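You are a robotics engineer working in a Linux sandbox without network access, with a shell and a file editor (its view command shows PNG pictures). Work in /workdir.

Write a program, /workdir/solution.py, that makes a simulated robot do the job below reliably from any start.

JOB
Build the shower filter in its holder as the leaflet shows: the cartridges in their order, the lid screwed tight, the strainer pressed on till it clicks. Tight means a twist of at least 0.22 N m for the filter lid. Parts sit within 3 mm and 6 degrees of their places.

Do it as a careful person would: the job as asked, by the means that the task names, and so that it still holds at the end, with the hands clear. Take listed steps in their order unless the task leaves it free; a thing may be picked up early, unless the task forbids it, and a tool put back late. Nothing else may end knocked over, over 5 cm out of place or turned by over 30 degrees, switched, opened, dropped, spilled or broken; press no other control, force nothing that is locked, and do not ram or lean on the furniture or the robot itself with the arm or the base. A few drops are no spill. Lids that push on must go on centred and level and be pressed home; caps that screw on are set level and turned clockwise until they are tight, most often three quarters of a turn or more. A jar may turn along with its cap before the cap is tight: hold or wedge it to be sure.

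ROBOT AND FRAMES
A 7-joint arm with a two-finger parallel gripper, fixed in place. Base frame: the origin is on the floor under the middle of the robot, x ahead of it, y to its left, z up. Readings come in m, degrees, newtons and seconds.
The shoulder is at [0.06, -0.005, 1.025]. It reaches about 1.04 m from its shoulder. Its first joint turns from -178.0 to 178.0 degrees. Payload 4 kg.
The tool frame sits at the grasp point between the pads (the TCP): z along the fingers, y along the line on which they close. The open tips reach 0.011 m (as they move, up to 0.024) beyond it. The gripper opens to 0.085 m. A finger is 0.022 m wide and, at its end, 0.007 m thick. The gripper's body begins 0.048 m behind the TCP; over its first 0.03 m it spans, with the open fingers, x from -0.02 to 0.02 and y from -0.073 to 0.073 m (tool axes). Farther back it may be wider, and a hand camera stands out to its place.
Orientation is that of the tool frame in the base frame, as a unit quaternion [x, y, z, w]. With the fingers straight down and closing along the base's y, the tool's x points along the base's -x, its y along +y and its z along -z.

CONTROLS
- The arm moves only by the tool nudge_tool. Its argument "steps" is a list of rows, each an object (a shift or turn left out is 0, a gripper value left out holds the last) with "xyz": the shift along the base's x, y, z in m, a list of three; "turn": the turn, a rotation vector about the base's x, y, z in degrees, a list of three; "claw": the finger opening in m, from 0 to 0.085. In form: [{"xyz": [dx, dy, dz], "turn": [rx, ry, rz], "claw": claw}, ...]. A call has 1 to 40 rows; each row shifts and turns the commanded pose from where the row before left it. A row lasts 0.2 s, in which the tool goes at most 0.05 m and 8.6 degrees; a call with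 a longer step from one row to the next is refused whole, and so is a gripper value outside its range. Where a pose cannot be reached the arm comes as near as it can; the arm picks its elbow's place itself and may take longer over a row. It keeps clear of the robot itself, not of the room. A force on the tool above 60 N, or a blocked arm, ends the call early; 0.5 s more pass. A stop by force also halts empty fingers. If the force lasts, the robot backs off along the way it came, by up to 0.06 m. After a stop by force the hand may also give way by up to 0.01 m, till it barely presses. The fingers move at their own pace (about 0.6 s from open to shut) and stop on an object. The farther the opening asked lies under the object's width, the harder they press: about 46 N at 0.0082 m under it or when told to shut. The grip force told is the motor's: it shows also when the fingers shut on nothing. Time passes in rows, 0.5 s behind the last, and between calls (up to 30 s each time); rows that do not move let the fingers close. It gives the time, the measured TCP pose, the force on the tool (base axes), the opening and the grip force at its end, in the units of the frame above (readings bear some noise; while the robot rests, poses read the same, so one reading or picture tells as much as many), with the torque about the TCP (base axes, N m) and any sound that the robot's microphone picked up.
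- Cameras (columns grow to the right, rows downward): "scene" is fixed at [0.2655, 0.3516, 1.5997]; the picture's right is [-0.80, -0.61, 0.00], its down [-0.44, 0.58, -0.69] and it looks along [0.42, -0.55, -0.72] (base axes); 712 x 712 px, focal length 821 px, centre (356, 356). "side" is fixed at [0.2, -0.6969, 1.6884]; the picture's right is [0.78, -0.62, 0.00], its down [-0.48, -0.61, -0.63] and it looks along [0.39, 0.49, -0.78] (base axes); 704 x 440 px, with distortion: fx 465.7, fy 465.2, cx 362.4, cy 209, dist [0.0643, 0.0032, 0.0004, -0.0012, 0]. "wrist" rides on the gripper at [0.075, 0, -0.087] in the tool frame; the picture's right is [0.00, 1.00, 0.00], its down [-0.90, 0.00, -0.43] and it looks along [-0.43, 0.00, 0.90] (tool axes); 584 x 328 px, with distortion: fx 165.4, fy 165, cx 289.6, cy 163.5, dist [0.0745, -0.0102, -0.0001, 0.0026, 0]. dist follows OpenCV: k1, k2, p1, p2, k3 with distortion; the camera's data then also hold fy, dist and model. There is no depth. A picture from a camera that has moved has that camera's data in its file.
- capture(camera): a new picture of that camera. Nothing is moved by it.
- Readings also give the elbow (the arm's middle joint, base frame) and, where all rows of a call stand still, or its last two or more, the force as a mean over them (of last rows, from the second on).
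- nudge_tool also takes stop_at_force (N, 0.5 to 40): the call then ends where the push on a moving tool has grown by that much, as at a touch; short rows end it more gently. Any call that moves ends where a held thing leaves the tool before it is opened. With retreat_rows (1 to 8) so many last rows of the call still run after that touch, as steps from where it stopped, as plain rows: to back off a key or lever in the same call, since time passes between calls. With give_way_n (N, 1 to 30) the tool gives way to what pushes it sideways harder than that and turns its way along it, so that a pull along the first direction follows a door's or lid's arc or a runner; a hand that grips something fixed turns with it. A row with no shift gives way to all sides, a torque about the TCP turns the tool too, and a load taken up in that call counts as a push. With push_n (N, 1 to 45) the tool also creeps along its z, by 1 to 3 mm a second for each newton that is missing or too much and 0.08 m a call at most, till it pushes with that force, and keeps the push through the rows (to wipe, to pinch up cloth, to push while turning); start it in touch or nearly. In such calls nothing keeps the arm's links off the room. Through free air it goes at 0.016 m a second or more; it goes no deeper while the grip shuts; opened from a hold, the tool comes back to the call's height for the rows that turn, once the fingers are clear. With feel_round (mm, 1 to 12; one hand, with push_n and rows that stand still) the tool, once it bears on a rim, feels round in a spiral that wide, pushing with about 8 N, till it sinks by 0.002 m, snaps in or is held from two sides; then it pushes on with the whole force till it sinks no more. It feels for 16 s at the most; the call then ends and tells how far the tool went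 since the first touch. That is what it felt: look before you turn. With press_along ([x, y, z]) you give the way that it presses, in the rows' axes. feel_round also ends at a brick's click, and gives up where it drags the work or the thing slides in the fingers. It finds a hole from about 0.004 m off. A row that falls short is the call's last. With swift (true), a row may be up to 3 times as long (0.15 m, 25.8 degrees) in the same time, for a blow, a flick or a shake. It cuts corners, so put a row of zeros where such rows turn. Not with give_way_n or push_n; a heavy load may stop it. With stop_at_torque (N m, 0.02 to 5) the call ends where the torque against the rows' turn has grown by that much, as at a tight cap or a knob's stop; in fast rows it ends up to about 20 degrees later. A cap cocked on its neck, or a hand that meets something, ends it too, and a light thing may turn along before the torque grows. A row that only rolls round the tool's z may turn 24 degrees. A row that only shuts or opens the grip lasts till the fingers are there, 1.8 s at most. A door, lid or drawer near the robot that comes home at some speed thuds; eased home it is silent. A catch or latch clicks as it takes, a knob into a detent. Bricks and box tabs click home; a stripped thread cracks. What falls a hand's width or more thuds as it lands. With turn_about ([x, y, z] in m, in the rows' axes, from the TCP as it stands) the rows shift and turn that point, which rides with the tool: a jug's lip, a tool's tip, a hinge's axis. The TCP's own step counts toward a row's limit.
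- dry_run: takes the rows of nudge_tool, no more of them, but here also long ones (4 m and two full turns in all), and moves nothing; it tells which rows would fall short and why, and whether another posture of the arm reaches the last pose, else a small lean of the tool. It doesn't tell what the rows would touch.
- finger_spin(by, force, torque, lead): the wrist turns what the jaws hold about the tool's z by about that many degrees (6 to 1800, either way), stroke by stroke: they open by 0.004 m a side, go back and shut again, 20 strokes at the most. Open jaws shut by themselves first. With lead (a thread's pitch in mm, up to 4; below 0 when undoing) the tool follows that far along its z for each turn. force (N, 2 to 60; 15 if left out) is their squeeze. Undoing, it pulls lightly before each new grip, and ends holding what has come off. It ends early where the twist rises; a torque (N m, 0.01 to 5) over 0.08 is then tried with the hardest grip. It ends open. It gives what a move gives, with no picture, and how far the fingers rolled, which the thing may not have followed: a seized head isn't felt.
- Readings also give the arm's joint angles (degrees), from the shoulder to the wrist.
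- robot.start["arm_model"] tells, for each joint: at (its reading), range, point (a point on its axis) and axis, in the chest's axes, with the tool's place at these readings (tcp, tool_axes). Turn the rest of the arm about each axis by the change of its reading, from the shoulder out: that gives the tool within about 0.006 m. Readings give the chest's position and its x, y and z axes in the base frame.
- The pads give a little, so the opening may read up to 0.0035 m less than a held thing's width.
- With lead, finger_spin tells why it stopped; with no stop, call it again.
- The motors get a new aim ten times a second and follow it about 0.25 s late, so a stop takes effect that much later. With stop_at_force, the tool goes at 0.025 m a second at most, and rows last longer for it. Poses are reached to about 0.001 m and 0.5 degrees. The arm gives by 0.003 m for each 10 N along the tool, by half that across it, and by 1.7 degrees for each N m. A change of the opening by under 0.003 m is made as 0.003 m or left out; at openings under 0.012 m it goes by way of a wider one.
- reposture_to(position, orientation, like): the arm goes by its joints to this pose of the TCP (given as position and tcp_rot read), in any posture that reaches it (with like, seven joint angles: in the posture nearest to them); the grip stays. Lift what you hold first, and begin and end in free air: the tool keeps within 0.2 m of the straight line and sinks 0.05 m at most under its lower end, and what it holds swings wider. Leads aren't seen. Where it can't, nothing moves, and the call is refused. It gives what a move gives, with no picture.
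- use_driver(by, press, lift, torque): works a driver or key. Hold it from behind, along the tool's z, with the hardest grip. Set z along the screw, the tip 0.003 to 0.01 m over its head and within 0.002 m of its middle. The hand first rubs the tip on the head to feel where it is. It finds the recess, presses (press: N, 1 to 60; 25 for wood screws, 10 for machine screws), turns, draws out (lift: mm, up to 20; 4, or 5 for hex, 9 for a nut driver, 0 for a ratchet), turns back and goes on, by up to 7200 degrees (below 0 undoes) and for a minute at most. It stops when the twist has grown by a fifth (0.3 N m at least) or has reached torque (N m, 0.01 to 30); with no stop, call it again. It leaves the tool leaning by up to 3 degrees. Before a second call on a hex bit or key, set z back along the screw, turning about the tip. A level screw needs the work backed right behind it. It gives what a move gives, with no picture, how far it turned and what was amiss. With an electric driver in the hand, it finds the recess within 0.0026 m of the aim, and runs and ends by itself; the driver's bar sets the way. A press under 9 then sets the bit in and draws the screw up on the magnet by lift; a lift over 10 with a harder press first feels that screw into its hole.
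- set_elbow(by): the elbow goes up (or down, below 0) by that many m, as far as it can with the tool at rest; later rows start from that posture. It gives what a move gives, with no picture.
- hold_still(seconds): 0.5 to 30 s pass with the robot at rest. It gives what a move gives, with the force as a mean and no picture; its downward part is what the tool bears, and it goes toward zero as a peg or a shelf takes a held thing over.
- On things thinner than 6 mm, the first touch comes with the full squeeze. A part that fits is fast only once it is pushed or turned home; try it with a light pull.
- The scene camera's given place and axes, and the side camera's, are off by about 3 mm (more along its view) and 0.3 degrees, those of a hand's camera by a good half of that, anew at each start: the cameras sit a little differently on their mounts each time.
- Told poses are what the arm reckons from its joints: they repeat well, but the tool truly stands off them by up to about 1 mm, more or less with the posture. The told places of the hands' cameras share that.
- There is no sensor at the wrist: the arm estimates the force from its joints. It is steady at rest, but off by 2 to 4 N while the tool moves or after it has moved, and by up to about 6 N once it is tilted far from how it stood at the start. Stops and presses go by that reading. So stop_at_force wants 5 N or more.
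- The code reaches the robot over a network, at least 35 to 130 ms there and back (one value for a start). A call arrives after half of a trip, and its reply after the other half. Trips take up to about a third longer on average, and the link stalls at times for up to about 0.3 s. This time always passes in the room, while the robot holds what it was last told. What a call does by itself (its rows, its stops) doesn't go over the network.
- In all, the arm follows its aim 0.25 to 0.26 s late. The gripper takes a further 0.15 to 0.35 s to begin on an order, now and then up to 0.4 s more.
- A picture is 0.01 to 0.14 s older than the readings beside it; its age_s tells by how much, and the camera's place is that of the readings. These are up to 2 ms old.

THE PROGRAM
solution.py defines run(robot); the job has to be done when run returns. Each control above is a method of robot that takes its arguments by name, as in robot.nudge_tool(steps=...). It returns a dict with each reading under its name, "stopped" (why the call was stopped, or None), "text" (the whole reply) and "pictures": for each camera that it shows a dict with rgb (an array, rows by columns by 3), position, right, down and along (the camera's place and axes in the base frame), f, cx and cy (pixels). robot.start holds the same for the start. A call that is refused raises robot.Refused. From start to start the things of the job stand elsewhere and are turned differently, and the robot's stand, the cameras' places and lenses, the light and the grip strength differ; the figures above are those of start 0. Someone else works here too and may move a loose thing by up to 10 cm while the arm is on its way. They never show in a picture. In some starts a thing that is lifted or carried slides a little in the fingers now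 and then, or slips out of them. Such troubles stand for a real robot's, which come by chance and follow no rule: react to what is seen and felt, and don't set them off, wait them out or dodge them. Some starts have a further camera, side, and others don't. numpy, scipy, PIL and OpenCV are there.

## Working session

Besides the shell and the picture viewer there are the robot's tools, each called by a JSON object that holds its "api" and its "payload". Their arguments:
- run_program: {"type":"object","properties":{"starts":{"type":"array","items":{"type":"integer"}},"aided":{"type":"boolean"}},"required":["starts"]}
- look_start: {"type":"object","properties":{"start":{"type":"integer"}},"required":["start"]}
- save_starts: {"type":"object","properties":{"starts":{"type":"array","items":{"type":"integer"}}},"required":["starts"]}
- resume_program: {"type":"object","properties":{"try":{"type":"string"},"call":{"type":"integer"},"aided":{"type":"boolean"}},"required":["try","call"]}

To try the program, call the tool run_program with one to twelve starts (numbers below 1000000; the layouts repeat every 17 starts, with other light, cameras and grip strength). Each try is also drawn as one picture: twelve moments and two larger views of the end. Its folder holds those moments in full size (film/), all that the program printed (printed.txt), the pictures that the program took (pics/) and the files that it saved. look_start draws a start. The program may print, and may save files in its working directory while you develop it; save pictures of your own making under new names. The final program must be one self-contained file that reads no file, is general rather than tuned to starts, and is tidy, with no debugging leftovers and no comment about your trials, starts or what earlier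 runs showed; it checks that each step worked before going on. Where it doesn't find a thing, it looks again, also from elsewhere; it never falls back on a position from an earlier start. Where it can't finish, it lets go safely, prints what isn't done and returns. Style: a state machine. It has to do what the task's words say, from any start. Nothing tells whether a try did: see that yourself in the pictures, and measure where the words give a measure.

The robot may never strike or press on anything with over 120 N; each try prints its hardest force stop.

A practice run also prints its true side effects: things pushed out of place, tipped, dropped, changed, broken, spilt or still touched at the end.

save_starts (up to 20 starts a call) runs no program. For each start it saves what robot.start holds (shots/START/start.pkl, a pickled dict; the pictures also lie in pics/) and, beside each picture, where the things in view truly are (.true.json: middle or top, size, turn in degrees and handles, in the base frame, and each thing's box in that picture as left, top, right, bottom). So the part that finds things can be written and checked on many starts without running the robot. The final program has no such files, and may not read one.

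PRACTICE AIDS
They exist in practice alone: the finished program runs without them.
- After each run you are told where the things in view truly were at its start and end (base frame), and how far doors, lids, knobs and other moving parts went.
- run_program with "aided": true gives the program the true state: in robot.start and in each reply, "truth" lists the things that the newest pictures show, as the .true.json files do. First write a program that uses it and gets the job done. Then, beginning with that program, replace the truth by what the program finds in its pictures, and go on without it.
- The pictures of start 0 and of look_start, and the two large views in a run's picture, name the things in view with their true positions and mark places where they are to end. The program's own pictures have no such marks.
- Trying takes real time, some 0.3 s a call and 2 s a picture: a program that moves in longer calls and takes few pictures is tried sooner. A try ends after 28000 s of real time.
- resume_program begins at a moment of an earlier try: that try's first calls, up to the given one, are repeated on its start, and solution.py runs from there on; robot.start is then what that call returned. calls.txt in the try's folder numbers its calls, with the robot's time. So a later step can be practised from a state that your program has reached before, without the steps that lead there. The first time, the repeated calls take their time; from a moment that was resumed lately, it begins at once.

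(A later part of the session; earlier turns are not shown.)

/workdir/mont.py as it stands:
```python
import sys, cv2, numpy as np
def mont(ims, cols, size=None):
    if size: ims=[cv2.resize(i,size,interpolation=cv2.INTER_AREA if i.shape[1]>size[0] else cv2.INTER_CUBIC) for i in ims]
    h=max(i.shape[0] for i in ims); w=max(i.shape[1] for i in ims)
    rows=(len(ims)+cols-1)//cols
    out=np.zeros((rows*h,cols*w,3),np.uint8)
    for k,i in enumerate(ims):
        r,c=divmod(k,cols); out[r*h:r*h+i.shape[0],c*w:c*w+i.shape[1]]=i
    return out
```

```bash
cd /workdir && cat mk.sh o.sh ed.py dev.py && wc -l src/*.py && cat src/a_head.py src/a2_parts.py src/b_vis.py
```

```text
cd /workdir; cat src/a_head.py src/a2_parts.py src/b_vis.py src/b2_find.py src/c_arm.py $(ls src/d_*.py 2>/dev/null) > m.py; cat m.py dev.py > solution.py
# o.sh rundir : short log
grep -vE '^  [0-9]+ |^   note' $1/out.txt | tr '\n' '~' | sed -e "s/~   / | /g" -e "s/STATE ('\([a-z_]*\)', \([0-9]\))/\1\2/g" | tr '~' '\n' | cut -c1-${2:-220}; cat $1/printed.txt
def sub(f,a,b):
    s=open('src/'+f).read(); assert s.count(a)==1,(s.count(a),a); open('src/'+f,'w').write(s.replace(a,b))
def method(f,name,new):
    import re
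    s=open('src/'+f).read(); m=re.search(r'^( *)def %s\('%name,s,re.M); ind=len(m.group(1))
    e=re.compile(r'\n+(?= {0,%d}\S)|\n*\Z'%ind).search(s,s.index('\n',m.end()))
    open('src/'+f,'w').write(s[:m.start()]+new.strip('\n')+s[e.start():])


# ---- development wrapper
import pickle as _pk, sys as _sys, traceback as _tb
np.set_printoptions(precision=4,suppress=True)
_F=open('out.txt','w')
_SKIP=('t','position','tcp_rot','force','ft_torque','gripper_width','gripper_force','stopped','text','pictures','truth','joint angles','elbow','chest position','chest axes','arm_model','mean force')
def dbg(*a): 
    import builtins; builtins.print(*a,file=_F,flush=True)
def truth(part):
    for n,t in SPY.T.items():
        if n.replace('filter ','')==part.name: return 'TRUE %s z%.3f tilt %s yaw %s%s'%(t['centre'][:2],t['foot_top_z'][0],t['tilt'],t['yaw'],'' if n in SPY.seen else ' (old)')
    return ''
class _Spy:
    def __init__(s,r):
        s._r=r; s.start=r.start; s.Refused=r.Refused; s.T={}; s.log=[]; s.last=r.start; s.n=0; s._truth(r.start)
    def _truth(s,o):
        tr=o.get('truth') or []
        if isinstance(tr,dict): tr=tr.get('things',tr)
        s.seen=[t['name'] for t in tr]
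        for t in tr: s.T[t['name']]=t
    def __getattr__(s,n):
        def f(**k):
            s.n+=1
            try: o=getattr(s._r,n)(**k)
            except s.Refused as e: dbg(' ',s.n,n,'REFUSED',e); raise
            s._truth(o)
            fr=_sys._getframe(1); who=[]
            while fr and fr.f_code.co_name not in ('run',): who.append(fr.f_code.co_name); fr=fr.f_back
            who='/'.join(reversed([w for w in who if w!='nudge']))
            if n=='capture':
                p=dict(o['pictures'][k['camera']]); p.update(tcp=s.last['position'],q=s.last['tcp_rot'],w=s.last['gripper_width'],truth=dict(s.T),seen=s.seen,cam=k['camera'])
                dbg(' ',s.n,who,'PIC',len(s.log),k['camera']); s.log.append((who,p))
            elif 'position' in o and n!='dry_run':
                s.last=o
                dbg(' ',s.n,who,'t',o['t'],o['position'],'F',o['force'],'M',o['ft_torque'],'w',o['gripper_width'],o['gripper_force'],'J',[int(x) for x in o['joint angles']],(o['stopped'] or '')[:90],*[f'{q}={o[q]}' for q in o if q not in _SKIP and not q.startswith(('joints allow','stopped'))])
                if n=='finger_spin' or 'feel_round' in k: dbg('    TEXT',o['text'].replace('\n',' | '))
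            else: dbg(' ',s.n,who,n,{q:o[q] for q in o if q not in ('truth','pictures')})
            return o
        return f
_run=run
def run(robot):
    global SPY
    SPY=_Spy(robot)
    try: _run(SPY)
    except Exception: dbg(_tb.format_exc()); raise
    finally: _pk.dump(SPY.log,open('log.pkl','wb'))
   51 src/a2_parts.py
   54 src/a_head.py
  104 src/b2_find.py
   77 src/b_vis.py
  157 src/c_arm.py
  490 src/d_job.py
  933 total
"""Builds the shower filter: seal, three cartridges, sleeve, lid and strainer.

The job is a state machine (class Build). Parts are found as circles in the
wrist camera's pictures. They are held with the hand leaning forward, which
keeps the palm clear of the foot's post and puts the camera right above them.
Lengths are in metres, angles in degrees, and positions in the base frame.
"""
from collections import Counter
from dataclasses import dataclass

import cv2
import numpy as np
from scipy.spatial.transform import Rotation

MAT_TOP = 0.808
MAT_SIZE = np.array([0.86, 0.236])
POST_TOP = MAT_TOP + 0.120
TRAVEL_Z = MAT_TOP + 0.205
SURVEY_Z = MAT_TOP + 0.230
LEAN = 35.0
YAWS = range(-120, 121, 10)
UP = np.array([0.0, 0.0, 1.0])


def heading(angle):
    """Level unit vector(s) at an angle from the base's x."""
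    return np.stack([np.cos(np.radians(angle)), np.sin(np.radians(angle))], -1)


def bearing(vector):
    return float(np.degrees(np.arctan2(vector[1], vector[0])))


def at(xy, z):
    """Level point(s) lifted to a height."""
    xy = np.asarray(xy, float)[..., :2]
    return np.concatenate([xy, np.full(xy.shape[:-1] + (1,), z)], -1)


def hand(yaw, lean=LEAN):
    """Tool orientation: fingers leaning towards the yaw, camera on top."""
    return Rotation.from_euler("ZYX", [yaw, -lean, 180], degrees=True)


def tip_reach(opening):
    """How far the fingertips stand beyond the TCP at an opening."""
    return np.sqrt(0.0571 ** 2 - (opening / 2 - 0.0049) ** 2) - 0.032


def tcp_for(corner, yaw, opening, lean=LEAN):
    """TCP position that puts the middle of the pads' lowest corners there."""
    return corner - hand(yaw, lean).apply([-0.011, 0, tip_reach(opening)])


# Colours are ranges of log red/green, log blue/green and log brightness.
TONES = np.float32([[1, -1, 0], [0, -1, 1], [1 / 3, 1 / 3, 1 / 3]]).T
CONTRAST = TONES * np.float32([1.6, 1.2, 1.0])
WHITE = ((0.20, -0.12, -0.90), (0.40, 0.13, 3))
BLACK = ((0.15, -0.08, -4), (0.40, 0.22, -0.60))
ORANGE = ((0.52, -3, -4), (3, -0.50, 3))
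BLUE = ((-3, 0.14, -4), (0.16, 3, 3))
RED = ((0.62, -0.45, -4), (3, 0.10, 3))
BRASS = ((0.36, -3, -4), (0.72, -0.20, -0.10))
CHROME = ((0.20, -0.55, -4), (0.58, 0.15, 3))
WOOD = ((0.34, -0.38, -0.90), (0.52, -0.15, 3))
GREEN = ((-0.14, -0.14, -1.00), (0.16, 0.14, 0.70))


@dataclass(frozen=True)
class Part:
    """A round part; heights on it count from its underside."""
    name: str
    radius: float
    height: float
    edges: tuple            # (radius, height) of circles that show from above, best first
    bands: tuple            # (radius, height, colour) of rings that tell it from the others
    seat: float = MAT_TOP   # height of its underside when it is set in place
    hold: float = 0.003     # height on it of the pads' lowest corners
    squeeze: float = 0.005  # how far under its width the fingers are asked to go


def cartridge(name, colour, level):
    return Part(name, 0.021, 0.020, ((0.02105, 0.019), (0.0065, 0.018)),
                ((0.014, 0.020, colour),), seat=MAT_TOP + 0.041 + 0.020 * level)


FOOT = Part("foot", 0.029, 0.041, ((0.02235, 0.040), (0.0046, 0.120)),
            ((0.016, 0.041, WHITE), (0.036, 0.016, WOOD)))
SEAL = Part("red seal", 0.028, 0.005, ((0.0280, 0.003), (0.0222, 0.003)),
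            ((0.0253, 0.004, RED),), seat=MAT_TOP + 0.030)
CARTRIDGES = (cartridge("white cartridge", WHITE, 0), cartridge("black cartridge", BLACK, 1),
              cartridge("orange cartridge", ORANGE, 2))
SLEEVE = Part("clear sleeve", 0.0268, 0.073, ((0.0268, 0.073), (0.0227, 0.0)),
              ((0.012, 0.0, GREEN),), seat=MAT_TOP + 0.035, hold=0.047, squeeze=0.004)
LID = Part("lid", 0.0275, 0.034, ((0.00955, 0.034), (0.0271, 0.019)),
           ((0.009, 0.034, BRASS), (0.020, 0.020, CHROME)), seat=MAT_TOP + 0.110, hold=0.004)
STRAINER = Part("blue strainer", 0.014, 0.017, ((0.0140, 0.016), (0.0088, 0.017)),
                ((0.0115, 0.017, BLUE),), seat=MAT_TOP + 0.1255, squeeze=0.009)
LEAFLET_ORDER = (SEAL, *CARTRIDGES, SLEEVE, LID, STRAINER)

SEAL_MIDLINE = 0.025
SEAL_LEAN = 45.0
PEDESTAL_TOP = MAT_TOP + 0.011


class View:
    """A picture with its colours taken relative to the mat's, which cancels
    the light and the camera's colour cast."""

    def __init__(self, picture, correction=0.0):
        self.picture = picture
        self.origin = np.asarray(picture["position"], float) + correction
        self.axes = np.array([picture[key] for key in ("right", "down", "along")])
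        rgb = cv2.GaussianBlur(np.float32(picture["rgb"]), (0, 0), 0.6) + 6
        red, green, blue = cv2.split(rgb)
        mat = (green * green > 1.25 * red * blue) & (green > red) & (green > 36)
        self.rgb = rgb / np.median(rgb[mat] if mat.any() else rgb.reshape(-1, 3), 0)

    def sample(self, points):
        """Colours at a grid of base-frame points; NaN outside the picture."""
        picture = self.picture
        local = (points - self.origin) @ self.axes.T
        depth = np.maximum(local[..., 2], 1e-3)
        x, y = local[..., 0] / depth, local[..., 1] / depth
        k1, k2, p1, p2, k3 = picture.get("dist", np.zeros(5))
        r2 = np.minimum(x * x + y * y, 5)
        gain = 1 + r2 * (k1 + r2 * (k2 + r2 * k3))
        x, y = (x * gain + 2 * p1 * x * y + p2 * (r2 + 2 * x * x),
                y * gain + 2 * p2 * x * y + p1 * (r2 + 2 * y * y))
        columns = picture["cx"] + picture["f"] * x
        rows = picture["cy"] + picture.get("fy", picture["f"]) * y
        return cv2.remap(self.rgb, np.float32(columns), np.float32(rows),
                         cv2.INTER_LINEAR, borderValue=(np.nan,) * 3)

    def pixel_size(self, z):
        return (self.origin[2] - z) / self.picture["f"]


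def has_colour(rgb, colour):
    tones = np.log(rgb) @ TONES
    return ((tones > colour[0]) & (tones < colour[1])).all(-1)


def level_grid(centre, half, step):
    half = np.broadcast_to(half, 2)
    ticks = [c + np.arange(-h, h + step, step) for c, h in zip(centre, half)]
    return np.dstack(np.meshgrid(*ticks, indexing="ij"))


@dataclass
class Mat:
    """The work mat; its yaw points away from the robot."""
    centre: np.ndarray
    yaw: float

    def place(self, right, ahead):
        return self.centre + heading(self.yaw - 90) * right + heading(self.yaw) * ahead

    def local(self, points):
        """How far right and ahead of the middle these points lie."""
        return (points[..., :2] - self.centre) @ heading([self.yaw - 90, self.yaw]).T


def find_mat(views):
    """The largest green patch at mat height, once it has the mat's size."""
    grid = level_grid([0.6, 0.0], [0.5, 1.0], 0.003)
    green = np.zeros(grid.shape[:2], np.uint8)
    for view in views:
        seen = np.uint8(has_colour(view.sample(at(grid, MAT_TOP)), GREEN))
        green |= cv2.morphologyEx(seen, cv2.MORPH_OPEN, np.ones((5, 5)))
        joined = cv2.morphologyEx(green, cv2.MORPH_CLOSE, np.ones((13, 13)))
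        count, labels, stats, _ = cv2.connectedComponentsWithStats(joined)
        if count < 2:
            continue
        patch = grid[labels == 1 + np.argmax(stats[1:, cv2.CC_STAT_AREA])]
        centre, size, angle = cv2.minAreaRect(np.int32(np.round(patch * 1000)))
        if np.abs(np.sort(size)[::-1] / 1000 - MAT_SIZE).max() < 0.025:
            across = angle + (90 if size[0] > size[1] else 0)
            return Mat(np.array(centre) / 1000, (across + 90) % 180 - 90)
    return None
```

```bash
cd /workdir && cat src/b2_find.py src/c_arm.py
```

```text
def roundness(view, grid, step, radius, z):
    """For each grid point, how fully a level circle round it shows as an edge."""
    tones = view.sample(at(grid, z)) @ CONTRAST
    pixel = view.pixel_size(z)
    along_x, along_y = (np.nan_to_num(cv2.Sobel(tones, -1, *order, scale=pixel / step / 8))
                        for order in ((0, 1), (1, 0)))
    xx, yy, xy = (along_x ** 2).sum(2), (along_y ** 2).sum(2), (along_x * along_y).sum(2)
    window = 2 * round(1.3 * pixel / step) + 1
    strongest = cv2.dilate(xx + yy, np.ones((window, window))) + 0.018 ** 2
    ticks = np.arange(-int(radius / step) - 3, int(radius / step) + 4) * step
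    offsets = ticks[:, None] + 1j * ticks
    ring = np.exp(-((np.abs(offsets) - radius) / step) ** 2)
    kernel = ring / ring.sum() * np.exp(2j * np.angle(offsets))
    return (cv2.filter2D((xx - yy) / strongest, -1, kernel.real)
            + cv2.filter2D(2 * xy / strongest, -1, kernel.imag))


def colour_share(view, grid, step, radius, z, colour):
    """For each grid point, the share of a level ring round it in that colour."""
    ticks = np.arange(-int(radius / step) - 2, int(radius / step) + 3) * step
    ring = np.float32(np.abs(np.hypot(ticks[:, None], ticks) - radius) < 0.7 * step)
    painted = np.float32(has_colour(view.sample(at(grid, z)), colour))
    return cv2.filter2D(painted, -1, ring / ring.sum())


def spot(view, part, base, near, reach, allowed=None, by_colour=True):
    """Where within reach it looks most as if the part stood at height base:
    a likeness from 0 to 1, and the place."""
    step = 0.6 * view.pixel_size(base + part.height)
    grid = level_grid(near, reach + part.radius + 0.012, step)
    likeness = np.mean([roundness(view, grid, step, radius, base + height)
                        for radius, height in part.edges], 0)
    for radius, height, colour in part.bands if by_colour else ():
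        share = colour_share(view, grid, step, radius, base + height, colour)
        likeness *= np.clip(share / 0.7, 0, 1)
    likeness *= np.abs(grid - near).max(2) <= reach
    if allowed:
        likeness *= allowed(grid)
    return likeness.max(), grid.reshape(-1, 2)[likeness.argmax()]


def fit_circle(view, centre, radius, z, ridge=False):
    """Centre and radius of the level circle nearest to the given one, which
    shows as an edge or, with ridge, as a thin bright line."""
    rays = heading(np.arange(0, 360, 4.0))
    design = np.c_[rays, np.ones(len(rays))]
    pixel = view.pixel_size(z)
    for reach in (2.0, 1.5, 1.2):
        radii = radius + pixel * np.linspace(-reach, reach, 31)
        inner, middle, outer = (
            view.sample(at(centre + rays[:, None] * (radii + side)[:, None], z))
            for side in np.array([-1, 0, 1]) * pixel * (1.4 if ridge else 0.6))
        strength = ((2 * middle - inner - outer)[..., 0] if ridge
                    else np.linalg.norm((outer - inner) @ CONTRAST, axis=2))
        best = np.nan_to_num(strength).argmax(1)
        weights = usable = ((best > 0) & (best < len(radii) - 1)) + 1e-3
        for _ in range(8):
            fit = np.linalg.lstsq(design * weights[:, None], radii[best] * weights, rcond=None)[0]
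            weights = usable / (1 + ((design @ fit - radii[best]) / (0.5 * pixel)) ** 2)
        centre, radius = centre + fit[:2], fit[2]
    return centre, radius


def measure(view, part, place, base):
    """The exact middle of a spotted part's underside; its size tells the height."""
    radius, height = part.edges[0]
    centre, seen = fit_circle(view, place, radius, base + height, ridge=part is LID)
    return at(centre, base + (view.origin[2] - base - height) * (1 - radius / seen))


def measure_seal(view, place, z):
    """Middle of the red ring near a place, even if part of it is hidden; or None."""
    grid = level_grid(place, 0.042, 0.0005)
    red = grid[has_colour(view.sample(at(grid, z)), RED)]
    for band in (0.014, 0.010, 0.007, 0.005, 0.005):
        distance = np.linalg.norm(red - place, axis=1)
        wall = np.abs(distance - SEAL_MIDLINE) < band
        if wall.sum() < 400:
            return None
        rays = (red - place)[wall] / distance[wall, None]
        place = place + np.linalg.lstsq(rays, distance[wall] - SEAL_MIDLINE, rcond=None)[0]
    return place


def camera_error(view, tcp, rotation, opening):
    """Shift of the wrist camera on its mount (tool axes) that lays the pads'
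    known outlines on the dark fingertips in its picture."""
    along = np.linspace(-0.009, 0.009, 10)[:, None]
    inside, tip = opening / 2 + 0.0007, tip_reach(opening)
    lines = [([0, inside, tip] + along * [1, 0, 0], [0, -0.7, 0.7]),
             ([-0.011, inside, tip - 0.012] + along * [0, 0, 1], [-0.3, -1, 0]),
             ([0.0098, inside + 0.003, tip - 0.001] + along * [0, 0.2, 0], [0.7, 0, 0.7])]
    outline = np.array([[(points + np.array(outward) * side) * [1, finger, 1]
                         for points, outward in lines for finger in (-1, 1)]
                        for side in (-0.0006, 0.0006)]).reshape(-1, 3)
    shift = np.zeros(3)
    for step in (0.0008, 0.0001):
        trials = shift + step * np.mgrid[-9:10, -9:10, -9:10].reshape(3, -1).T
        points = tcp + (outline - trials[:, None]) @ rotation.as_matrix().T
        dark, light = np.split(np.minimum(view.sample(points)[..., 1], 0.8), 2, axis=1)
        shift = trials[np.nanargmax((light - dark).mean(1))]
    return shift


def hand_outline(opening):
    """Points (tool axes) on the pads, links, body, cable box and camera."""
    half, tip = opening / 2, tip_reach(opening)
    boxes = [((-0.011, 0.011), (half, half + 0.007), (tip - 0.020, tip)),
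             ((-0.014, 0.014), (half, half + 0.020), (-0.040, tip - 0.020)),
             ((-0.020, 0.020), (0.0, 0.056 + 0.4 * half), (-0.085, -0.048)),
             ((-0.045, 0.045), (0.0, 0.045), (-0.200, -0.085)),
             ((-0.062, -0.045), (0.0, 0.020), (-0.145, -0.105)),
             ((0.060, 0.090), (0.0, 0.020), (-0.105, -0.070))]
    points = np.vstack([
        np.reshape(np.meshgrid(*(np.linspace(a, b, 2 + int((b - a) / 0.011)) for a, b in box)),
                   (3, -1)).T for box in boxes])
    return np.vstack([points, points * [1, -1, 1]])


class Kinematics:
    """The arm's joint model, used to choose comfortable postures."""

    def __init__(self, start):
        model = start["arm_model"]
        chest = np.array(start["chest axes"])
        origin = np.array(start["chest position"])
        self.zero = np.array(model["at"])
        self.limits = np.array(model["range"]).T
        self.points = np.array(model["point"]) @ chest + origin
        axes = np.array(model["axis"]) @ chest
        self.axes = axes / np.linalg.norm(axes, axis=1, keepdims=True)
        self.tcp = np.array(model["tcp"]) @ chest + origin
        self.tool = (np.array(model["tool_axes"]) @ chest).T

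    def azimuth(self, position):
        return bearing(np.asarray(position)[:2] - self.points[0, :2])

    def forward(self, joints):
        """TCP position, tool axes and Jacobian at these joint angles."""
        spins = Rotation.from_rotvec(self.axes * np.radians(joints - self.zero)[:, None])
        turn, shift, points, axes = np.eye(3), np.zeros(3), [], []
        for point, axis, spin in zip(self.points, self.axes, spins.as_matrix()):
            points.append(turn @ point + shift)
            axes.append(turn @ axis)
            shift = shift + turn @ (point - spin @ point)
            turn = turn @ spin
        tcp = turn @ self.tcp + shift
        return tcp, turn @ self.tool, np.hstack([np.cross(axes, tcp - points), axes]).T

    def posture(self, position, yaw, lean):
        """Elbow-up joint angles for a pose, or None if it is out of reach."""
        azimuth = self.azimuth(position)
        twist = yaw - azimuth
        joints = np.array([azimuth, 30, 0, 80, -np.clip(twist, -lean, lean), 60, twist])
        wanted = hand(yaw, lean).as_matrix()
        scale = np.array([1, 1, 1, 0.3, 0.3, 0.3])
        ease = np.diag([1, 1, 0.15, 1, 1, 1, 1])
        for _ in range(30):
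            tcp, tool, jacobian = self.forward(joints)
            error = scale * np.r_[position - tcp, Rotation.from_matrix(wanted @ tool.T).as_rotvec()]
            if np.linalg.norm(error) < 5e-4:
                return joints
            jacobian = scale[:, None] * jacobian
            damped = jacobian @ ease @ jacobian.T + 1e-4 * np.eye(6)
            step = np.degrees(ease @ jacobian.T @ np.linalg.solve(damped, error))
            joints = np.clip(joints + step * min(1, 20 / np.abs(step).max()), *self.limits)
        return None

    def comfort(self, position, yaw, lean):
        """Degrees to the nearest joint limit or straight wrist; None if out of reach."""
        joints = self.posture(position, yaw, lean)
        if joints is None:
            return None
        return min(np.abs(joints - self.limits).min(), joints[5])


class Arm:
    """Motions, in terms of TCP position, yaw and lean."""

    def __init__(self, robot):
        self.robot = robot
        self.reading = robot.start
        self.model = Kinematics(robot.start)
        self.yaw = self.lean = None

    @property
    def position(self):
        return np.array(self.reading["position"])

    @property
    def rotation(self):
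        return Rotation.from_quat(self.reading["tcp_rot"])

    @property
    def opening(self):
        return self.reading["gripper_width"]

    def nudge(self, rows, **options):
        """Runs the rows; tells whether the call was stopped."""
        for first in range(0, len(rows), 40):
            self.reading = self.robot.nudge_tool(steps=rows[first:first + 40], **options)
            if self.reading["stopped"]:
                return True
        return False

    def rows_to(self, position, yaw, lean, step):
        shift = position - self.position
        swing = np.hypot(yaw - self.yaw, lean - self.lean)
        count = int(np.ceil(max(1, np.linalg.norm(shift) / step, swing / 7)))
        slack = (self.rotation * hand(self.yaw, self.lean).inv()).as_rotvec()
        count += int(np.degrees(np.linalg.norm(slack)))
        path = [Rotation.from_rotvec(slack * rest) * hand(*angles) for *angles, rest in
                np.linspace([self.yaw, self.lean, 1], [yaw, lean, 0], count + 1)]
        return [{"xyz": (shift / count).tolist(),
                 "turn": (after * before.inv()).as_rotvec(degrees=True).tolist()}
                for before, after in zip(path, path[1:])]

    def move(self, position, yaw=None, lean=None, claw=None, step=0.04, **options):
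        """Goes straight to a pose; tells whether the call was stopped."""
        yaw = self.yaw if yaw is None else yaw
        lean = self.lean if lean is None else lean
        rows = self.rows_to(position, yaw, lean, step)
        if claw is not None:
            rows[0]["claw"] = float(claw)
        self.yaw, self.lean = yaw, lean
        return self.nudge(rows, **options)

    def can_follow(self, position, yaw, lean, drop):
        """Whether the arm gets to a pose from its present posture, and on down."""
        rows = self.rows_to(position, yaw, lean, 0.04)[:39] + [{"xyz": [0, 0, -float(drop)]}]
        return "would fall short" not in self.robot.dry_run(steps=rows)["text"]

    def is_at(self, position):
        twist = (self.rotation * hand(self.yaw, self.lean).inv()).magnitude()
        return np.linalg.norm(position - self.position) < 0.004 and np.degrees(twist) < 2

    def reposture(self, position, yaw, lean):
        joints = self.model.posture(position, yaw, lean)
        like = {} if joints is None else {"like": joints.tolist()}
        self.reading = self.robot.reposture_to(
            position=position.tolist(), orientation=hand(yaw, lean).as_quat().tolist(), **like)
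        self.yaw, self.lean = yaw, lean

    def settle(self, position):
        """Trims away the last error; by a small hop, as the arm ignores tiny steps."""
        for _ in range(3):
            error = position - self.position
            if np.linalg.norm(error) > 0.0004:
                self.nudge([{"xyz": (error + 0.0015 * UP).tolist()}, {"xyz": [0, 0, -0.0015]}])

    def press(self, force, **options):
        """Presses straight down and eases off again; returns the reading under load."""
        self.nudge([{}] * 10, push_n=force, press_along=[0, 0, -1], **options)
        loaded = self.reading
        self.nudge([{}] * 6, push_n=3, press_along=[0, 0, -1])
        return loaded

    def grip(self, opening):
        self.nudge([{"claw": float(opening)}])
```

```bash
cd /workdir && cat src/d_job.py; cat lib.py
```

```text
class Stuck(Exception):
    """A step can't be done."""


class Build:
    """The job. Each state does one step, checks it, and returns the next state."""

    def __init__(self, robot):
        self.robot = robot
        self.arm = Arm(robot)
        self.todo = list(LEAFLET_ORDER)
        self.mount_error = np.zeros(3)
        self.mat = None
        self.axis = None        # where the filter's axis stands
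        self.work_yaw = None    # the hand's yaw when it works at the filter
        self.pedestal = None
        self.places = {}        # where each loose part was last seen
        self.held = None        # middle of the held part's underside, in tool axes
        self.visits = Counter()

    @property
    def part(self):
        return self.todo[0]

    def run(self):
        state = self.find_workplace
        try:
            while state:
                visit = state.__name__, len(self.todo)
                self.visits[visit] += 1
                if self.visits[visit] > 8:
                    raise Stuck(f"the step '{state.__name__}' keeps failing")
                dbg('STATE', visit)  #D
                state = state()
        except (Stuck, self.robot.Refused) as reason:
            self.give_up(reason)

    def repeats(self, state):
        """How often a state has run before for the present part."""
        return self.visits[state, len(self.todo)] - 1

    # Looking

    def look(self):
        picture = self.robot.capture(camera="wrist")["pictures"]["wrist"]
        return View(picture, self.arm.rotation.apply(self.mount_error))

    def on_mat(self, points):
        return (np.abs(self.mat.local(points)) < MAT_SIZE / 2 + 0.02).all(-1)

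    def loose_area(self, points):
        return self.on_mat(points) & (np.linalg.norm(points - self.axis, axis=-1) > 0.045)

    def note_parts(self, views):
        """Updates the places of the loose parts in view; returns those seen."""
        seen = []
        for part in self.todo:
            base = MAT_TOP + (0.006 if part is SEAL else 0)
            likeness, place = max((spot(view, part, base, view.origin[:2], 0.28, self.loose_area)
                                   for view in views), key=lambda found: found[0])
            dbg('   note', part.name, round(likeness, 2), place.round(3))  #D
            if likeness > 0.33:
                self.places[part] = place
                seen.append(part)
        return seen

    # Planning and moving

    def stack_top(self):
        built = [FOOT] + [part for part in LEAFLET_ORDER if part not in self.todo]
        return max(part.seat + part.height for part in built)

    def clearance(self, corner, yaw, opening, lean=LEAN):
        """Room between the hand and the things that it shouldn't touch."""
        points = tcp_for(corner, yaw, opening, lean) + hand(yaw, lean).apply(hand_outline(opening))
        columns = [(self.places[part], part.radius, MAT_TOP + part.height)
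                   for part in self.todo[1:] if part in self.places]
        if np.linalg.norm(corner[:2] - self.axis) > FOOT.radius:
            columns += [(self.axis, 0.047, MAT_TOP + 0.016), (self.axis, 0.007, POST_TOP),
                        (self.axis, FOOT.radius, self.stack_top())]
        if self.part is not SEAL:
            columns.append((self.pedestal, 0.025, PEDESTAL_TOP))
        gaps = [np.hypot(np.maximum(np.linalg.norm(points[:, :2] - place, axis=1) - radius, 0),
                         np.maximum(points[:, 2] - top, 0)).min()
                for place, radius, top in columns]
        beyond_mat = self.mat.local(points)[:, 1] - MAT_SIZE[1] / 2
        to_leaflet = 0.45 * (points[:, 2] - MAT_TOP) - 0.89 * beyond_mat + 0.005
        return min(to_leaflet.min(), *gaps, 1.0)

    def merit(self, corner, yaw, opening, lean=LEAN):
        """How good a grip pose is: room first, then an easy posture."""
        comforts = [self.arm.model.comfort(position, yaw, lean) for position in
                    (tcp_for(corner, yaw, opening, lean), at(corner, TRAVEL_Z))]
        if None in comforts:
            return -np.inf
        room = self.clearance(corner, yaw, opening, lean)
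        return (np.interp(room, [-0.05, 0, 0.008, 0.025], [-40, 0, 10, 13])
                + np.interp(min(comforts), [-20, 5, 25], [-10, 0, 4])
                - 0.01 * abs(yaw - self.mat.yaw))

    def best(self, options, merit):
        merits = [merit(option) for option in options]
        dbg('   plan', options[int(np.argmax(merits))], round(max(merits), 1))  #D
        if max(merits) == -np.inf:
            raise Stuck(f"the arm doesn't reach for the {self.part.name}")
        return options[int(np.argmax(merits))]

    def rise(self):
        for _ in range(3):
            if self.arm.position[2] < TRAVEL_Z - 0.005:
                self.arm.move(at(self.arm.position, TRAVEL_Z))

    def travel(self, target, yaw, lean=LEAN, claw=None):
        """Goes over everything to above a TCP position, in a posture that gets down to it."""
        arm = self.arm
        above = at(target, max(target[2], TRAVEL_Z))
        for _ in range(3):
            self.rise()
            if not arm.can_follow(above, yaw, lean, above[2] - target[2]):
                free_air = at(self.mat.place(self.mat.local(above)[0] / 2, -0.14), MAT_TOP + 0.33)
                arm.move(at(arm.position, free_air[2]))
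                arm.reposture(free_air, yaw, lean)
            arm.move(above, yaw, lean, claw)
            if arm.is_at(above):
                return
        raise Stuck("the arm doesn't get where it should")

    def lower(self, target, step=0.005, force=6):
        """Goes gently to a position; tells whether it touched something first."""
        return self.arm.move(target, step=step, stop_at_force=force)

    def touch_down(self, target):
        """Feels for a surface near a TCP position, and stops just clear of it."""
        if not self.lower(target + 0.003 * UP):
            self.arm.settle(target + 0.003 * UP)
            self.lower(target - 0.003 * UP, step=0.0006, force=5)
        touch = self.arm.position
        self.arm.move(touch + 0.008 * UP)
        self.arm.move(touch + 0.002 * UP, step=0.002)
        self.arm.move(at(target, touch[2] + 0.0005))
        return touch[2] - target[2]

    def view_filter(self):
        """A picture from straight above the filter."""
        target = tcp_for(at(self.axis, POST_TOP + 0.035), self.work_yaw, 0.05)
        self.travel(target, self.work_yaw, claw=0.075)
        self.arm.move(target)
        return self.look()

    # States: finding things

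    def find_workplace(self):
        pictures = self.robot.start["pictures"]
        self.mat = find_mat(View(picture) for picture in pictures.values())
        for side in (-0.25, 0.25):
            if self.mat is None:
                self.arm.reposture(np.array([0.38, side, MAT_TOP + 0.35]), 0, LEAN)
                self.mat = find_mat(View(self.robot.capture(camera=name)["pictures"][name])
                                    for name in pictures)
        if self.mat is None:
            raise Stuck("the work mat isn't to be seen")
        self.arm.reposture(at(self.mat.place(0, -0.14), SURVEY_Z), self.mat.yaw, LEAN)
        return self.calibrate

    def calibrate(self):
        arm = self.arm
        arm.grip(0.085)
        errors = []
        for ahead in (-0.14, -0.10, -0.06):
            arm.move(at(self.mat.place(0, ahead), SURVEY_Z))
            view = self.look()
            errors.append(camera_error(view, arm.position, arm.rotation, 0.085))
        self.mount_error = self.mount_error + np.median(errors, 0)
        view = self.look()
        self.mat = find_mat([view]) or self.mat
        likeness, self.axis = spot(view, FOOT, MAT_TOP, self.mat.centre, 0.25, self.on_mat)
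        dbg('   mount', (hand(0).apply(errors) * 1000).round(1).tolist(), self.mat, likeness, self.axis)  #D
        return self.survey if likeness > 0.2 else self.calibrate

    def survey(self):
        again = self.repeats("survey")
        ahead = -0.04 if again % 2 else -0.14
        views = []
        for right in np.linspace(0.3, -0.3, 3 + min(again, 2)):
            self.travel(at(self.mat.place(right, ahead), SURVEY_Z), self.mat.yaw, claw=0.085)
            views.append(self.look())
        if self.part not in self.note_parts(views):
            return self.survey
        return self.sight_foot if self.work_yaw is None else self.seek

    def sight_foot(self):
        corner = at(self.axis, SEAL.seat)
        self.work_yaw = self.best(YAWS, lambda yaw: self.merit(corner, yaw, 0.06))
        view = self.view_filter()
        likeness, place = spot(view, FOOT, MAT_TOP, self.axis, 0.12)
        if likeness < 0.3:
            self.work_yaw = None
            return self.calibrate
        moved = np.linalg.norm(place - self.axis)
        self.axis = measure(view, FOOT, place, MAT_TOP)[:2]
        dbg('   foot', likeness, measure(view, FOOT, place, MAT_TOP).round(4))  #D
        return self.sight_foot if moved > 0.01 else self.seek

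    def seek(self):
        """Looks for the next part from above where it was last seen."""
        if self.part not in self.places:
            return self.survey
        place = self.places[self.part]
        yaw = self.arm.model.azimuth(place)
        self.travel(at(place - 0.04 * heading(yaw), TRAVEL_Z), yaw, claw=0.085)
        if self.part not in self.note_parts([self.look()]):
            return self.survey
        if self.part is not SEAL:
            return self.pick
        if self.pedestal is None or np.linalg.norm(self.places[SEAL] - self.pedestal) < 0.004:
            return self.loosen_seal
        return self.pick_seal

    # States: the seal

    def seal_grip(self, centre, side, yaw):
        """The spot on the seal's wall to the left (side 1) or right (-1) of a yaw."""
        return centre + SEAL_MIDLINE * heading(yaw + 90 * side)

    def view_seal(self, yaw, lean):
        """The seal's middle as seen from close by, or None if it has gone."""
        place = self.places[SEAL]
        target = tcp_for(at(place, MAT_TOP + 0.085), yaw, 0.05, lean)
        self.travel(target - 0.08 * UP, yaw, lean, claw=0.055)
        self.arm.move(target)
        self.arm.settle(target)
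        centre = measure_seal(self.look(), place, PEDESTAL_TOP + 0.001)
        dbg('   seal', centre, self.pedestal, truth(SEAL))  #D
        if centre is not None:
            self.places[SEAL] = centre
        return centre

    def loosen_seal(self):
        """Draws the seal a little off its pedestal, so that its far side stands up."""
        arm, place = self.arm, self.places[SEAL]

        def merit(yaw):
            raised = at(place + 0.017 * heading(yaw), PEDESTAL_TOP)
            return min(self.merit(at(place - 0.025 * heading(yaw), PEDESTAL_TOP), yaw, 0.003),
                       max(self.merit(raised, yaw + turn, 0.018, SEAL_LEAN) for turn in (-90, 90)))

        yaw = self.best(YAWS, merit)
        centre = self.view_seal(yaw, LEAN)
        if centre is None:
            return self.seek
        self.pedestal = centre

        def fingers_at(radius, height):
            return tcp_for(at(centre - radius * heading(yaw), PEDESTAL_TOP + height), yaw, 0.003)

        arm.grip(0.003)
        self.lower(fingers_at(0.014, 0.012))
        error = self.touch_down(fingers_at(0.014, 0)) * UP
        dbg('   touch', error)  #D
        if error[2] < 0.003:
            farther = 0.001 * min(self.repeats("loosen_seal"), 3)
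            for radius, height in ((0.022, 0), (0.026, -0.0025), (0.029 + farther, -0.0045)):
                arm.move(fingers_at(radius, height) + error, step=0.003)
            arm.move(fingers_at(0.022, 0.006))
        arm.move(fingers_at(0.010, 0.040))
        centre = self.view_seal(yaw, LEAN)
        if centre is None:
            return self.seek
        loose = np.linalg.norm(centre - self.pedestal) > 0.004
        return self.pick_seal if loose else self.loosen_seal

    def pick_seal(self):
        """Takes the seal by its wall: by the raised side if it leans on the pedestal."""
        arm, place = self.arm, self.places[SEAL]
        if np.linalg.norm(place - self.pedestal) < 0.048:
            floor = PEDESTAL_TOP
            raised = bearing(self.pedestal - place)
            options = [(side, (raised - 90 * side + skew + 180) % 360 - 180, skew)
                       for side in (-1, 1) for skew in range(-45, 46, 15)]
        else:
            floor = MAT_TOP
            options = [(side, yaw, 0) for side in (-1, 1) for yaw in YAWS]
        side, yaw, _ = self.best(options, lambda option: self.merit(
            at(self.seal_grip(place, *option[:2]), floor), option[1], 0.018, SEAL_LEAN)
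            - 0.25 * abs(option[2]))
        centre = self.view_seal(yaw, SEAL_LEAN)
        if centre is None or np.linalg.norm(centre - place) > 0.008:
            return self.seek
        target = tcp_for(at(self.seal_grip(centre, side, yaw), floor), yaw, 0.018, SEAL_LEAN)
        arm.grip(0.018)
        self.lower(target + 0.015 * UP)
        error = self.touch_down(target)
        dbg('   touch', error)  #D
        arm.grip(0.001)
        self.held = arm.rotation.inv().apply(at(centre, floor + 0.002) - arm.position)
        arm.move(arm.position + 0.02 * UP, step=0.005)
        if arm.opening < 0.003:
            return self.let_go
        return self.fit_seal

    def fit_seal(self):
        """Threads the seal over the post and lays it round the foot's boss."""
        arm = self.arm

        def tcp_at(height, yaw):
            return at(self.axis, height) - hand(yaw, SEAL_LEAN).apply(self.held)

        boss_top = FOOT.seat + FOOT.height
        yaw = self.best(YAWS, lambda yaw: self.merit(at(self.axis, boss_top), yaw, 0.06, SEAL_LEAN)
                        - 0.02 * abs(yaw - self.work_yaw))
        self.travel(tcp_at(boss_top, yaw), yaw, SEAL_LEAN)
        arm.move(tcp_at(POST_TOP + 0.015, yaw))
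        expected = arm.position + arm.rotation.apply(self.held)
        centre = measure_seal(self.look(), expected[:2], expected[2] + 0.003)
        dbg('   held', centre, expected, truth(SEAL))  #D
        if centre is None or arm.opening < 0.003:
            return self.let_go
        self.held = arm.rotation.inv().apply(at(centre, expected[2]) - arm.position)
        arm.settle(tcp_at(POST_TOP + 0.015, yaw))
        target = at(tcp_at(boss_top, yaw), tcp_for(boss_top * UP, yaw, 0.004, SEAL_LEAN)[2])
        if not self.lower(target + 0.012 * UP):
            arm.settle(target + 0.012 * UP)
        error = self.touch_down(target)
        dbg('   touch', error)  #D
        if error > 0.006:
            return self.fit_seal
        arm.grip(0.013)
        arm.move(arm.position + 0.012 * UP, step=0.004)
        return self.seat_seal

    def seat_seal(self):
        """Presses the seal down to the flange, with a finger on each side of the boss."""
        arm = self.arm
        centre = measure_seal(self.view_filter(), self.axis, SEAL.seat + 0.008)
        dbg('   laid', centre, self.axis, truth(SEAL))  #D
        if centre is None:
            return self.survey
        swing = (0, -50, 50)[self.repeats("seat_seal") % 3]
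        yaw = self.best(YAWS, lambda yaw: self.merit(at(self.axis, SEAL.seat), yaw, 0.046)
                        - 0.3 * abs(yaw - self.work_yaw - swing))
        target = tcp_for(at(self.axis, SEAL.seat + SEAL.height), yaw, 0.046)
        arm.move(at(target, arm.position[2]), yaw, claw=0.046)
        if not self.lower(target + 0.016 * UP):
            arm.settle(target + 0.016 * UP)
            self.lower(target - 0.003 * UP, step=0.003)
        for force in (22, 36):
            proud = arm.press(force)["position"][2] - target[2]
            dbg('   pressed', force, round(proud, 4))  #D
            if proud < 0.001:
                return self.next_part
        return self.seat_seal

    # States: the rigid parts

    def pick(self):
        arm, part = self.arm, self.part
        place, width = self.places[part], 2 * part.radius
        opening = width + 0.016

        def corner(centre, yaw):
            return at(centre[:2] - 0.002 * heading(yaw), MAT_TOP + part.hold)

        yaw = self.best(YAWS, lambda yaw: self.merit(corner(place, yaw), yaw, opening))
        target = tcp_for(corner(place, yaw), yaw, width)
        close = (part.height - part.hold + 0.015) * UP
        self.travel(target, yaw, claw=opening)
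        if self.lower(target + close):
            return self.seek
        view = self.look()
        likeness, place = spot(view, part, MAT_TOP, place, 0.008)
        if likeness < 0.25:
            return self.seek
        centre = measure(view, part, place, MAT_TOP)
        dbg('   close', round(likeness, 2), centre.round(4), truth(part))  #D
        target = tcp_for(corner(centre, yaw), yaw, width)
        arm.settle(target + close)
        self.lower(target)
        if arm.position[2] > target[2] + 0.004:
            return self.seek
        arm.grip(width - part.squeeze)
        if not self.holding():
            return self.let_go
        self.held = arm.rotation.inv().apply(at(centre, MAT_TOP) - arm.position)
        return self.carry

    def holding(self):
        return abs(self.arm.opening - 2 * self.part.radius) < 0.003

    def carry(self):
        """Brings the part over the filter and sees how it lies in the fingers."""
        arm, part = self.arm, self.part
        entry = at(self.axis, max(POST_TOP, self.stack_top()) + 0.012)
        target = entry - hand(self.work_yaw).apply(self.held)
        self.travel(target - (entry[2] - part.seat) * UP, self.work_yaw)
        self.lower(target)
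        if not self.holding():
            return self.let_go
        view = self.look()
        expected = arm.position + arm.rotation.apply(self.held)
        likeness, place = spot(view, part, expected[2], expected[:2], 0.01, by_colour=False)
        found = measure(view, part, place, expected[2])
        dbg('   held', round(likeness, 2), found.round(4), ((found - expected) * 1000).round(1), truth(part))  #D
        self.held = arm.rotation.inv().apply(at(found, expected[2]) - arm.position)
        arm.settle(entry - arm.rotation.apply(self.held))
        return self.fit

    def fit(self):
        """Lowers the part to its seat, feeling round if it catches on the way."""
        arm, part = self.arm, self.part
        target = at(self.axis, part.seat) - arm.rotation.apply(self.held)
        self.lower(target - 0.003 * UP, step=0.004)
        dbg('   down', ((arm.position - target) * 1000).round(1))  #D
        if not self.holding():
            return self.let_go
        if arm.position[2] > target[2] + 0.003:
            arm.nudge([{}] * 3, push_n=10, feel_round=3, press_along=[0, 0, -1])
            self.lower(at(arm.position, target[2] - 0.003), step=0.004)
            dbg('   felt', ((arm.position - target) * 1000).round(1))  #D
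        if arm.position[2] > target[2] + 0.003:
            return self.carry
        return self.press_strainer if part is STRAINER else self.let_go

    def press_strainer(self):
        for force in (20, 32, 45):
            self.arm.nudge([{}] * 8, push_n=force, press_along=[0, 0, -1])
            if self.arm.reading.get("heard"):
                break
        else:
            raise Stuck("the strainer doesn't click")
        return self.let_go

    def let_go(self):
        self.arm.grip(min(0.085, self.arm.opening + 0.014))
        self.held = None
        return self.seek if self.part is SEAL else self.check_seat

    def check_seat(self):
        part = self.part
        view = self.view_filter()
        likeness, place = spot(view, part, part.seat, self.axis, 0.005, by_colour=part is not SLEEVE)
        found = measure(view, part, place, part.seat)
        dbg('   seat', round(likeness, 2), ((found - at(self.axis, part.seat)) * 1000).round(1), 'post', ((fit_circle(view, self.axis, .0046, POST_TOP)[0] - self.axis) * 1000).round(1), truth(part))  #D
        if likeness < 0.2:
            return self.seek
        return self.screw_lid if part is LID else self.next_part

    def screw_lid(self):
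        arm = self.arm
        yaw = arm.model.azimuth(self.axis)
        target = at(self.axis, LID.seat + 0.0065 + tip_reach(2 * LID.radius))
        self.travel(target, yaw, 0, claw=0.07)
        self.lower(target + 0.03 * UP)
        view = self.look()
        _, place = spot(view, LID, LID.seat, self.axis, 0.005)
        dbg('   lid', _, ((measure(view, LID, place, LID.seat) - at(self.axis, LID.seat)) * 1000).round(1))  #D
        self.lower(target)
        arm.settle(target)
        for _ in range(3):
            arm.reading = self.robot.finger_spin(by=1800, force=20, torque=0.3, lead=1.5)
            if arm.reading["fingers rolled"] < 1790:
                break
        arm.grip(0.045)  #D
        arm.nudge([{}] * 3)  #D
        arm.nudge([{"turn": [0, 0, -1]}] * 25, stop_at_torque=0.25)  #D
        arm.nudge([{}] * 3)  #D
        arm.grip(0.07)
        arm.nudge([{"xyz": [0, 0, 0.03]}] * 2)
        view = self.view_filter()
        likeness, place = spot(view, LID, LID.seat - 0.006, self.axis, 0.005)
        found = measure(view, LID, place, LID.seat - 0.006)
        dbg('   screwed', round(likeness, 2), ((found - at(self.axis, LID.seat)) * 1000).round(1), truth(LID), truth(SLEEVE), truth(SEAL), truth(FOOT))  #D
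        self.axis = found[:2]
        return self.next_part

    # States: moving on and ending

    def next_part(self):
        self.todo.pop(0)
        return self.seek if self.todo else self.finish

    def finish(self):
        self.travel(at(self.mat.place(0, -0.14), SURVEY_Z), self.mat.yaw)
        print("The shower filter is built.")

    def give_up(self, reason):
        print(f"Stopped: {reason}. Not done: " + ", ".join(part.name for part in self.todo))


def run(robot):
    Build(robot).run()
import pickle, json, numpy as np, cv2, glob
from mont import mont
def load(s):
    st=pickle.load(open(f'shots/{s}/start.pkl','rb'))
    T={}
    for c in st['pictures']:
        for t in json.load(open(f'shots/{s}/pics/000_{c}.true.json'))['things']:
            if 'size' in t: T[t['name']]=t
    return st,T
def proj(p,X):
    X=np.asarray(X,float)-np.asarray(p['position'])
    z=X@np.asarray(p['along']); x=X@np.asarray(p['right'])/z; y=X@np.asarray(p['down'])/z
    if 'dist' in p:
        k1,k2,p1,p2,k3=p['dist']; r2=x*x+y*y; g=1+k1*r2+k2*r2*r2+k3*r2**3
        x,y=x*g+2*p1*x*y+p2*(r2+2*x*x), y*g+p1*(r2+2*y*y)+2*p2*x*y
    return np.stack([p['cx']+p['f']*x,p['cy']+p.get('fy',p['f'])*y],-1)
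def sideview(p,c,z0,z1,half=.035,ppm=8000):
    c=np.array(c,float); d=c-p['position']; d[2]=0; d/=np.linalg.norm(d); u=np.array([d[1],-d[0],0])
    U,Z=np.meshgrid(np.arange(-half,half,1/ppm),np.arange(z1,z0,-1/ppm))
    X=c*[1,1,0]+U[...,None]*u+Z[...,None]*np.array([0,0,1.])
    uv=proj(p,X).astype(np.float32)
    im=cv2.remap(p['rgb'][...,::-1].copy(),uv[...,0],uv[...,1],cv2.INTER_CUBIC)
    im=np.clip(im*1.4,0,255).astype(np.uint8)
    for z in np.arange(np.ceil(z0*200)/200,z1,.005):
        r=int(round((z1-z)*ppm)); 
        for x in np.arange(-half,half,.005): cv2.circle(im,(int(round((x+half)*ppm)),r),1,(0,255,255) if abs(x)>1e-6 else (0,0,255),-1)
        cv2.putText(im,'%.0f'%(z*1000),(0,r+4),0,.4,(255,255,255))
    return im
def plan(p,c,z,half=.04,n=380,gain=1.6):
    g=np.linspace(half,-half,n); X,Y=np.meshgrid(c[0]+g,c[1]+g,indexing='ij')
    uv=proj(p,np.dstack([X,Y,X*0+z])).astype(np.float32)
    im=cv2.remap(p['rgb'][...,::-1].copy(),uv[...,0],uv[...,1],cv2.INTER_CUBIC)
    im=(255*np.clip(im/255*gain,0,1)**.7).astype(np.uint8)
    for r in np.arange(0,half,.005):
        cv2.circle(im,(int(round((n-1)/2+r/half*(n-1)/2)),n//2),1,(0,255,255),-1)
    return im
```

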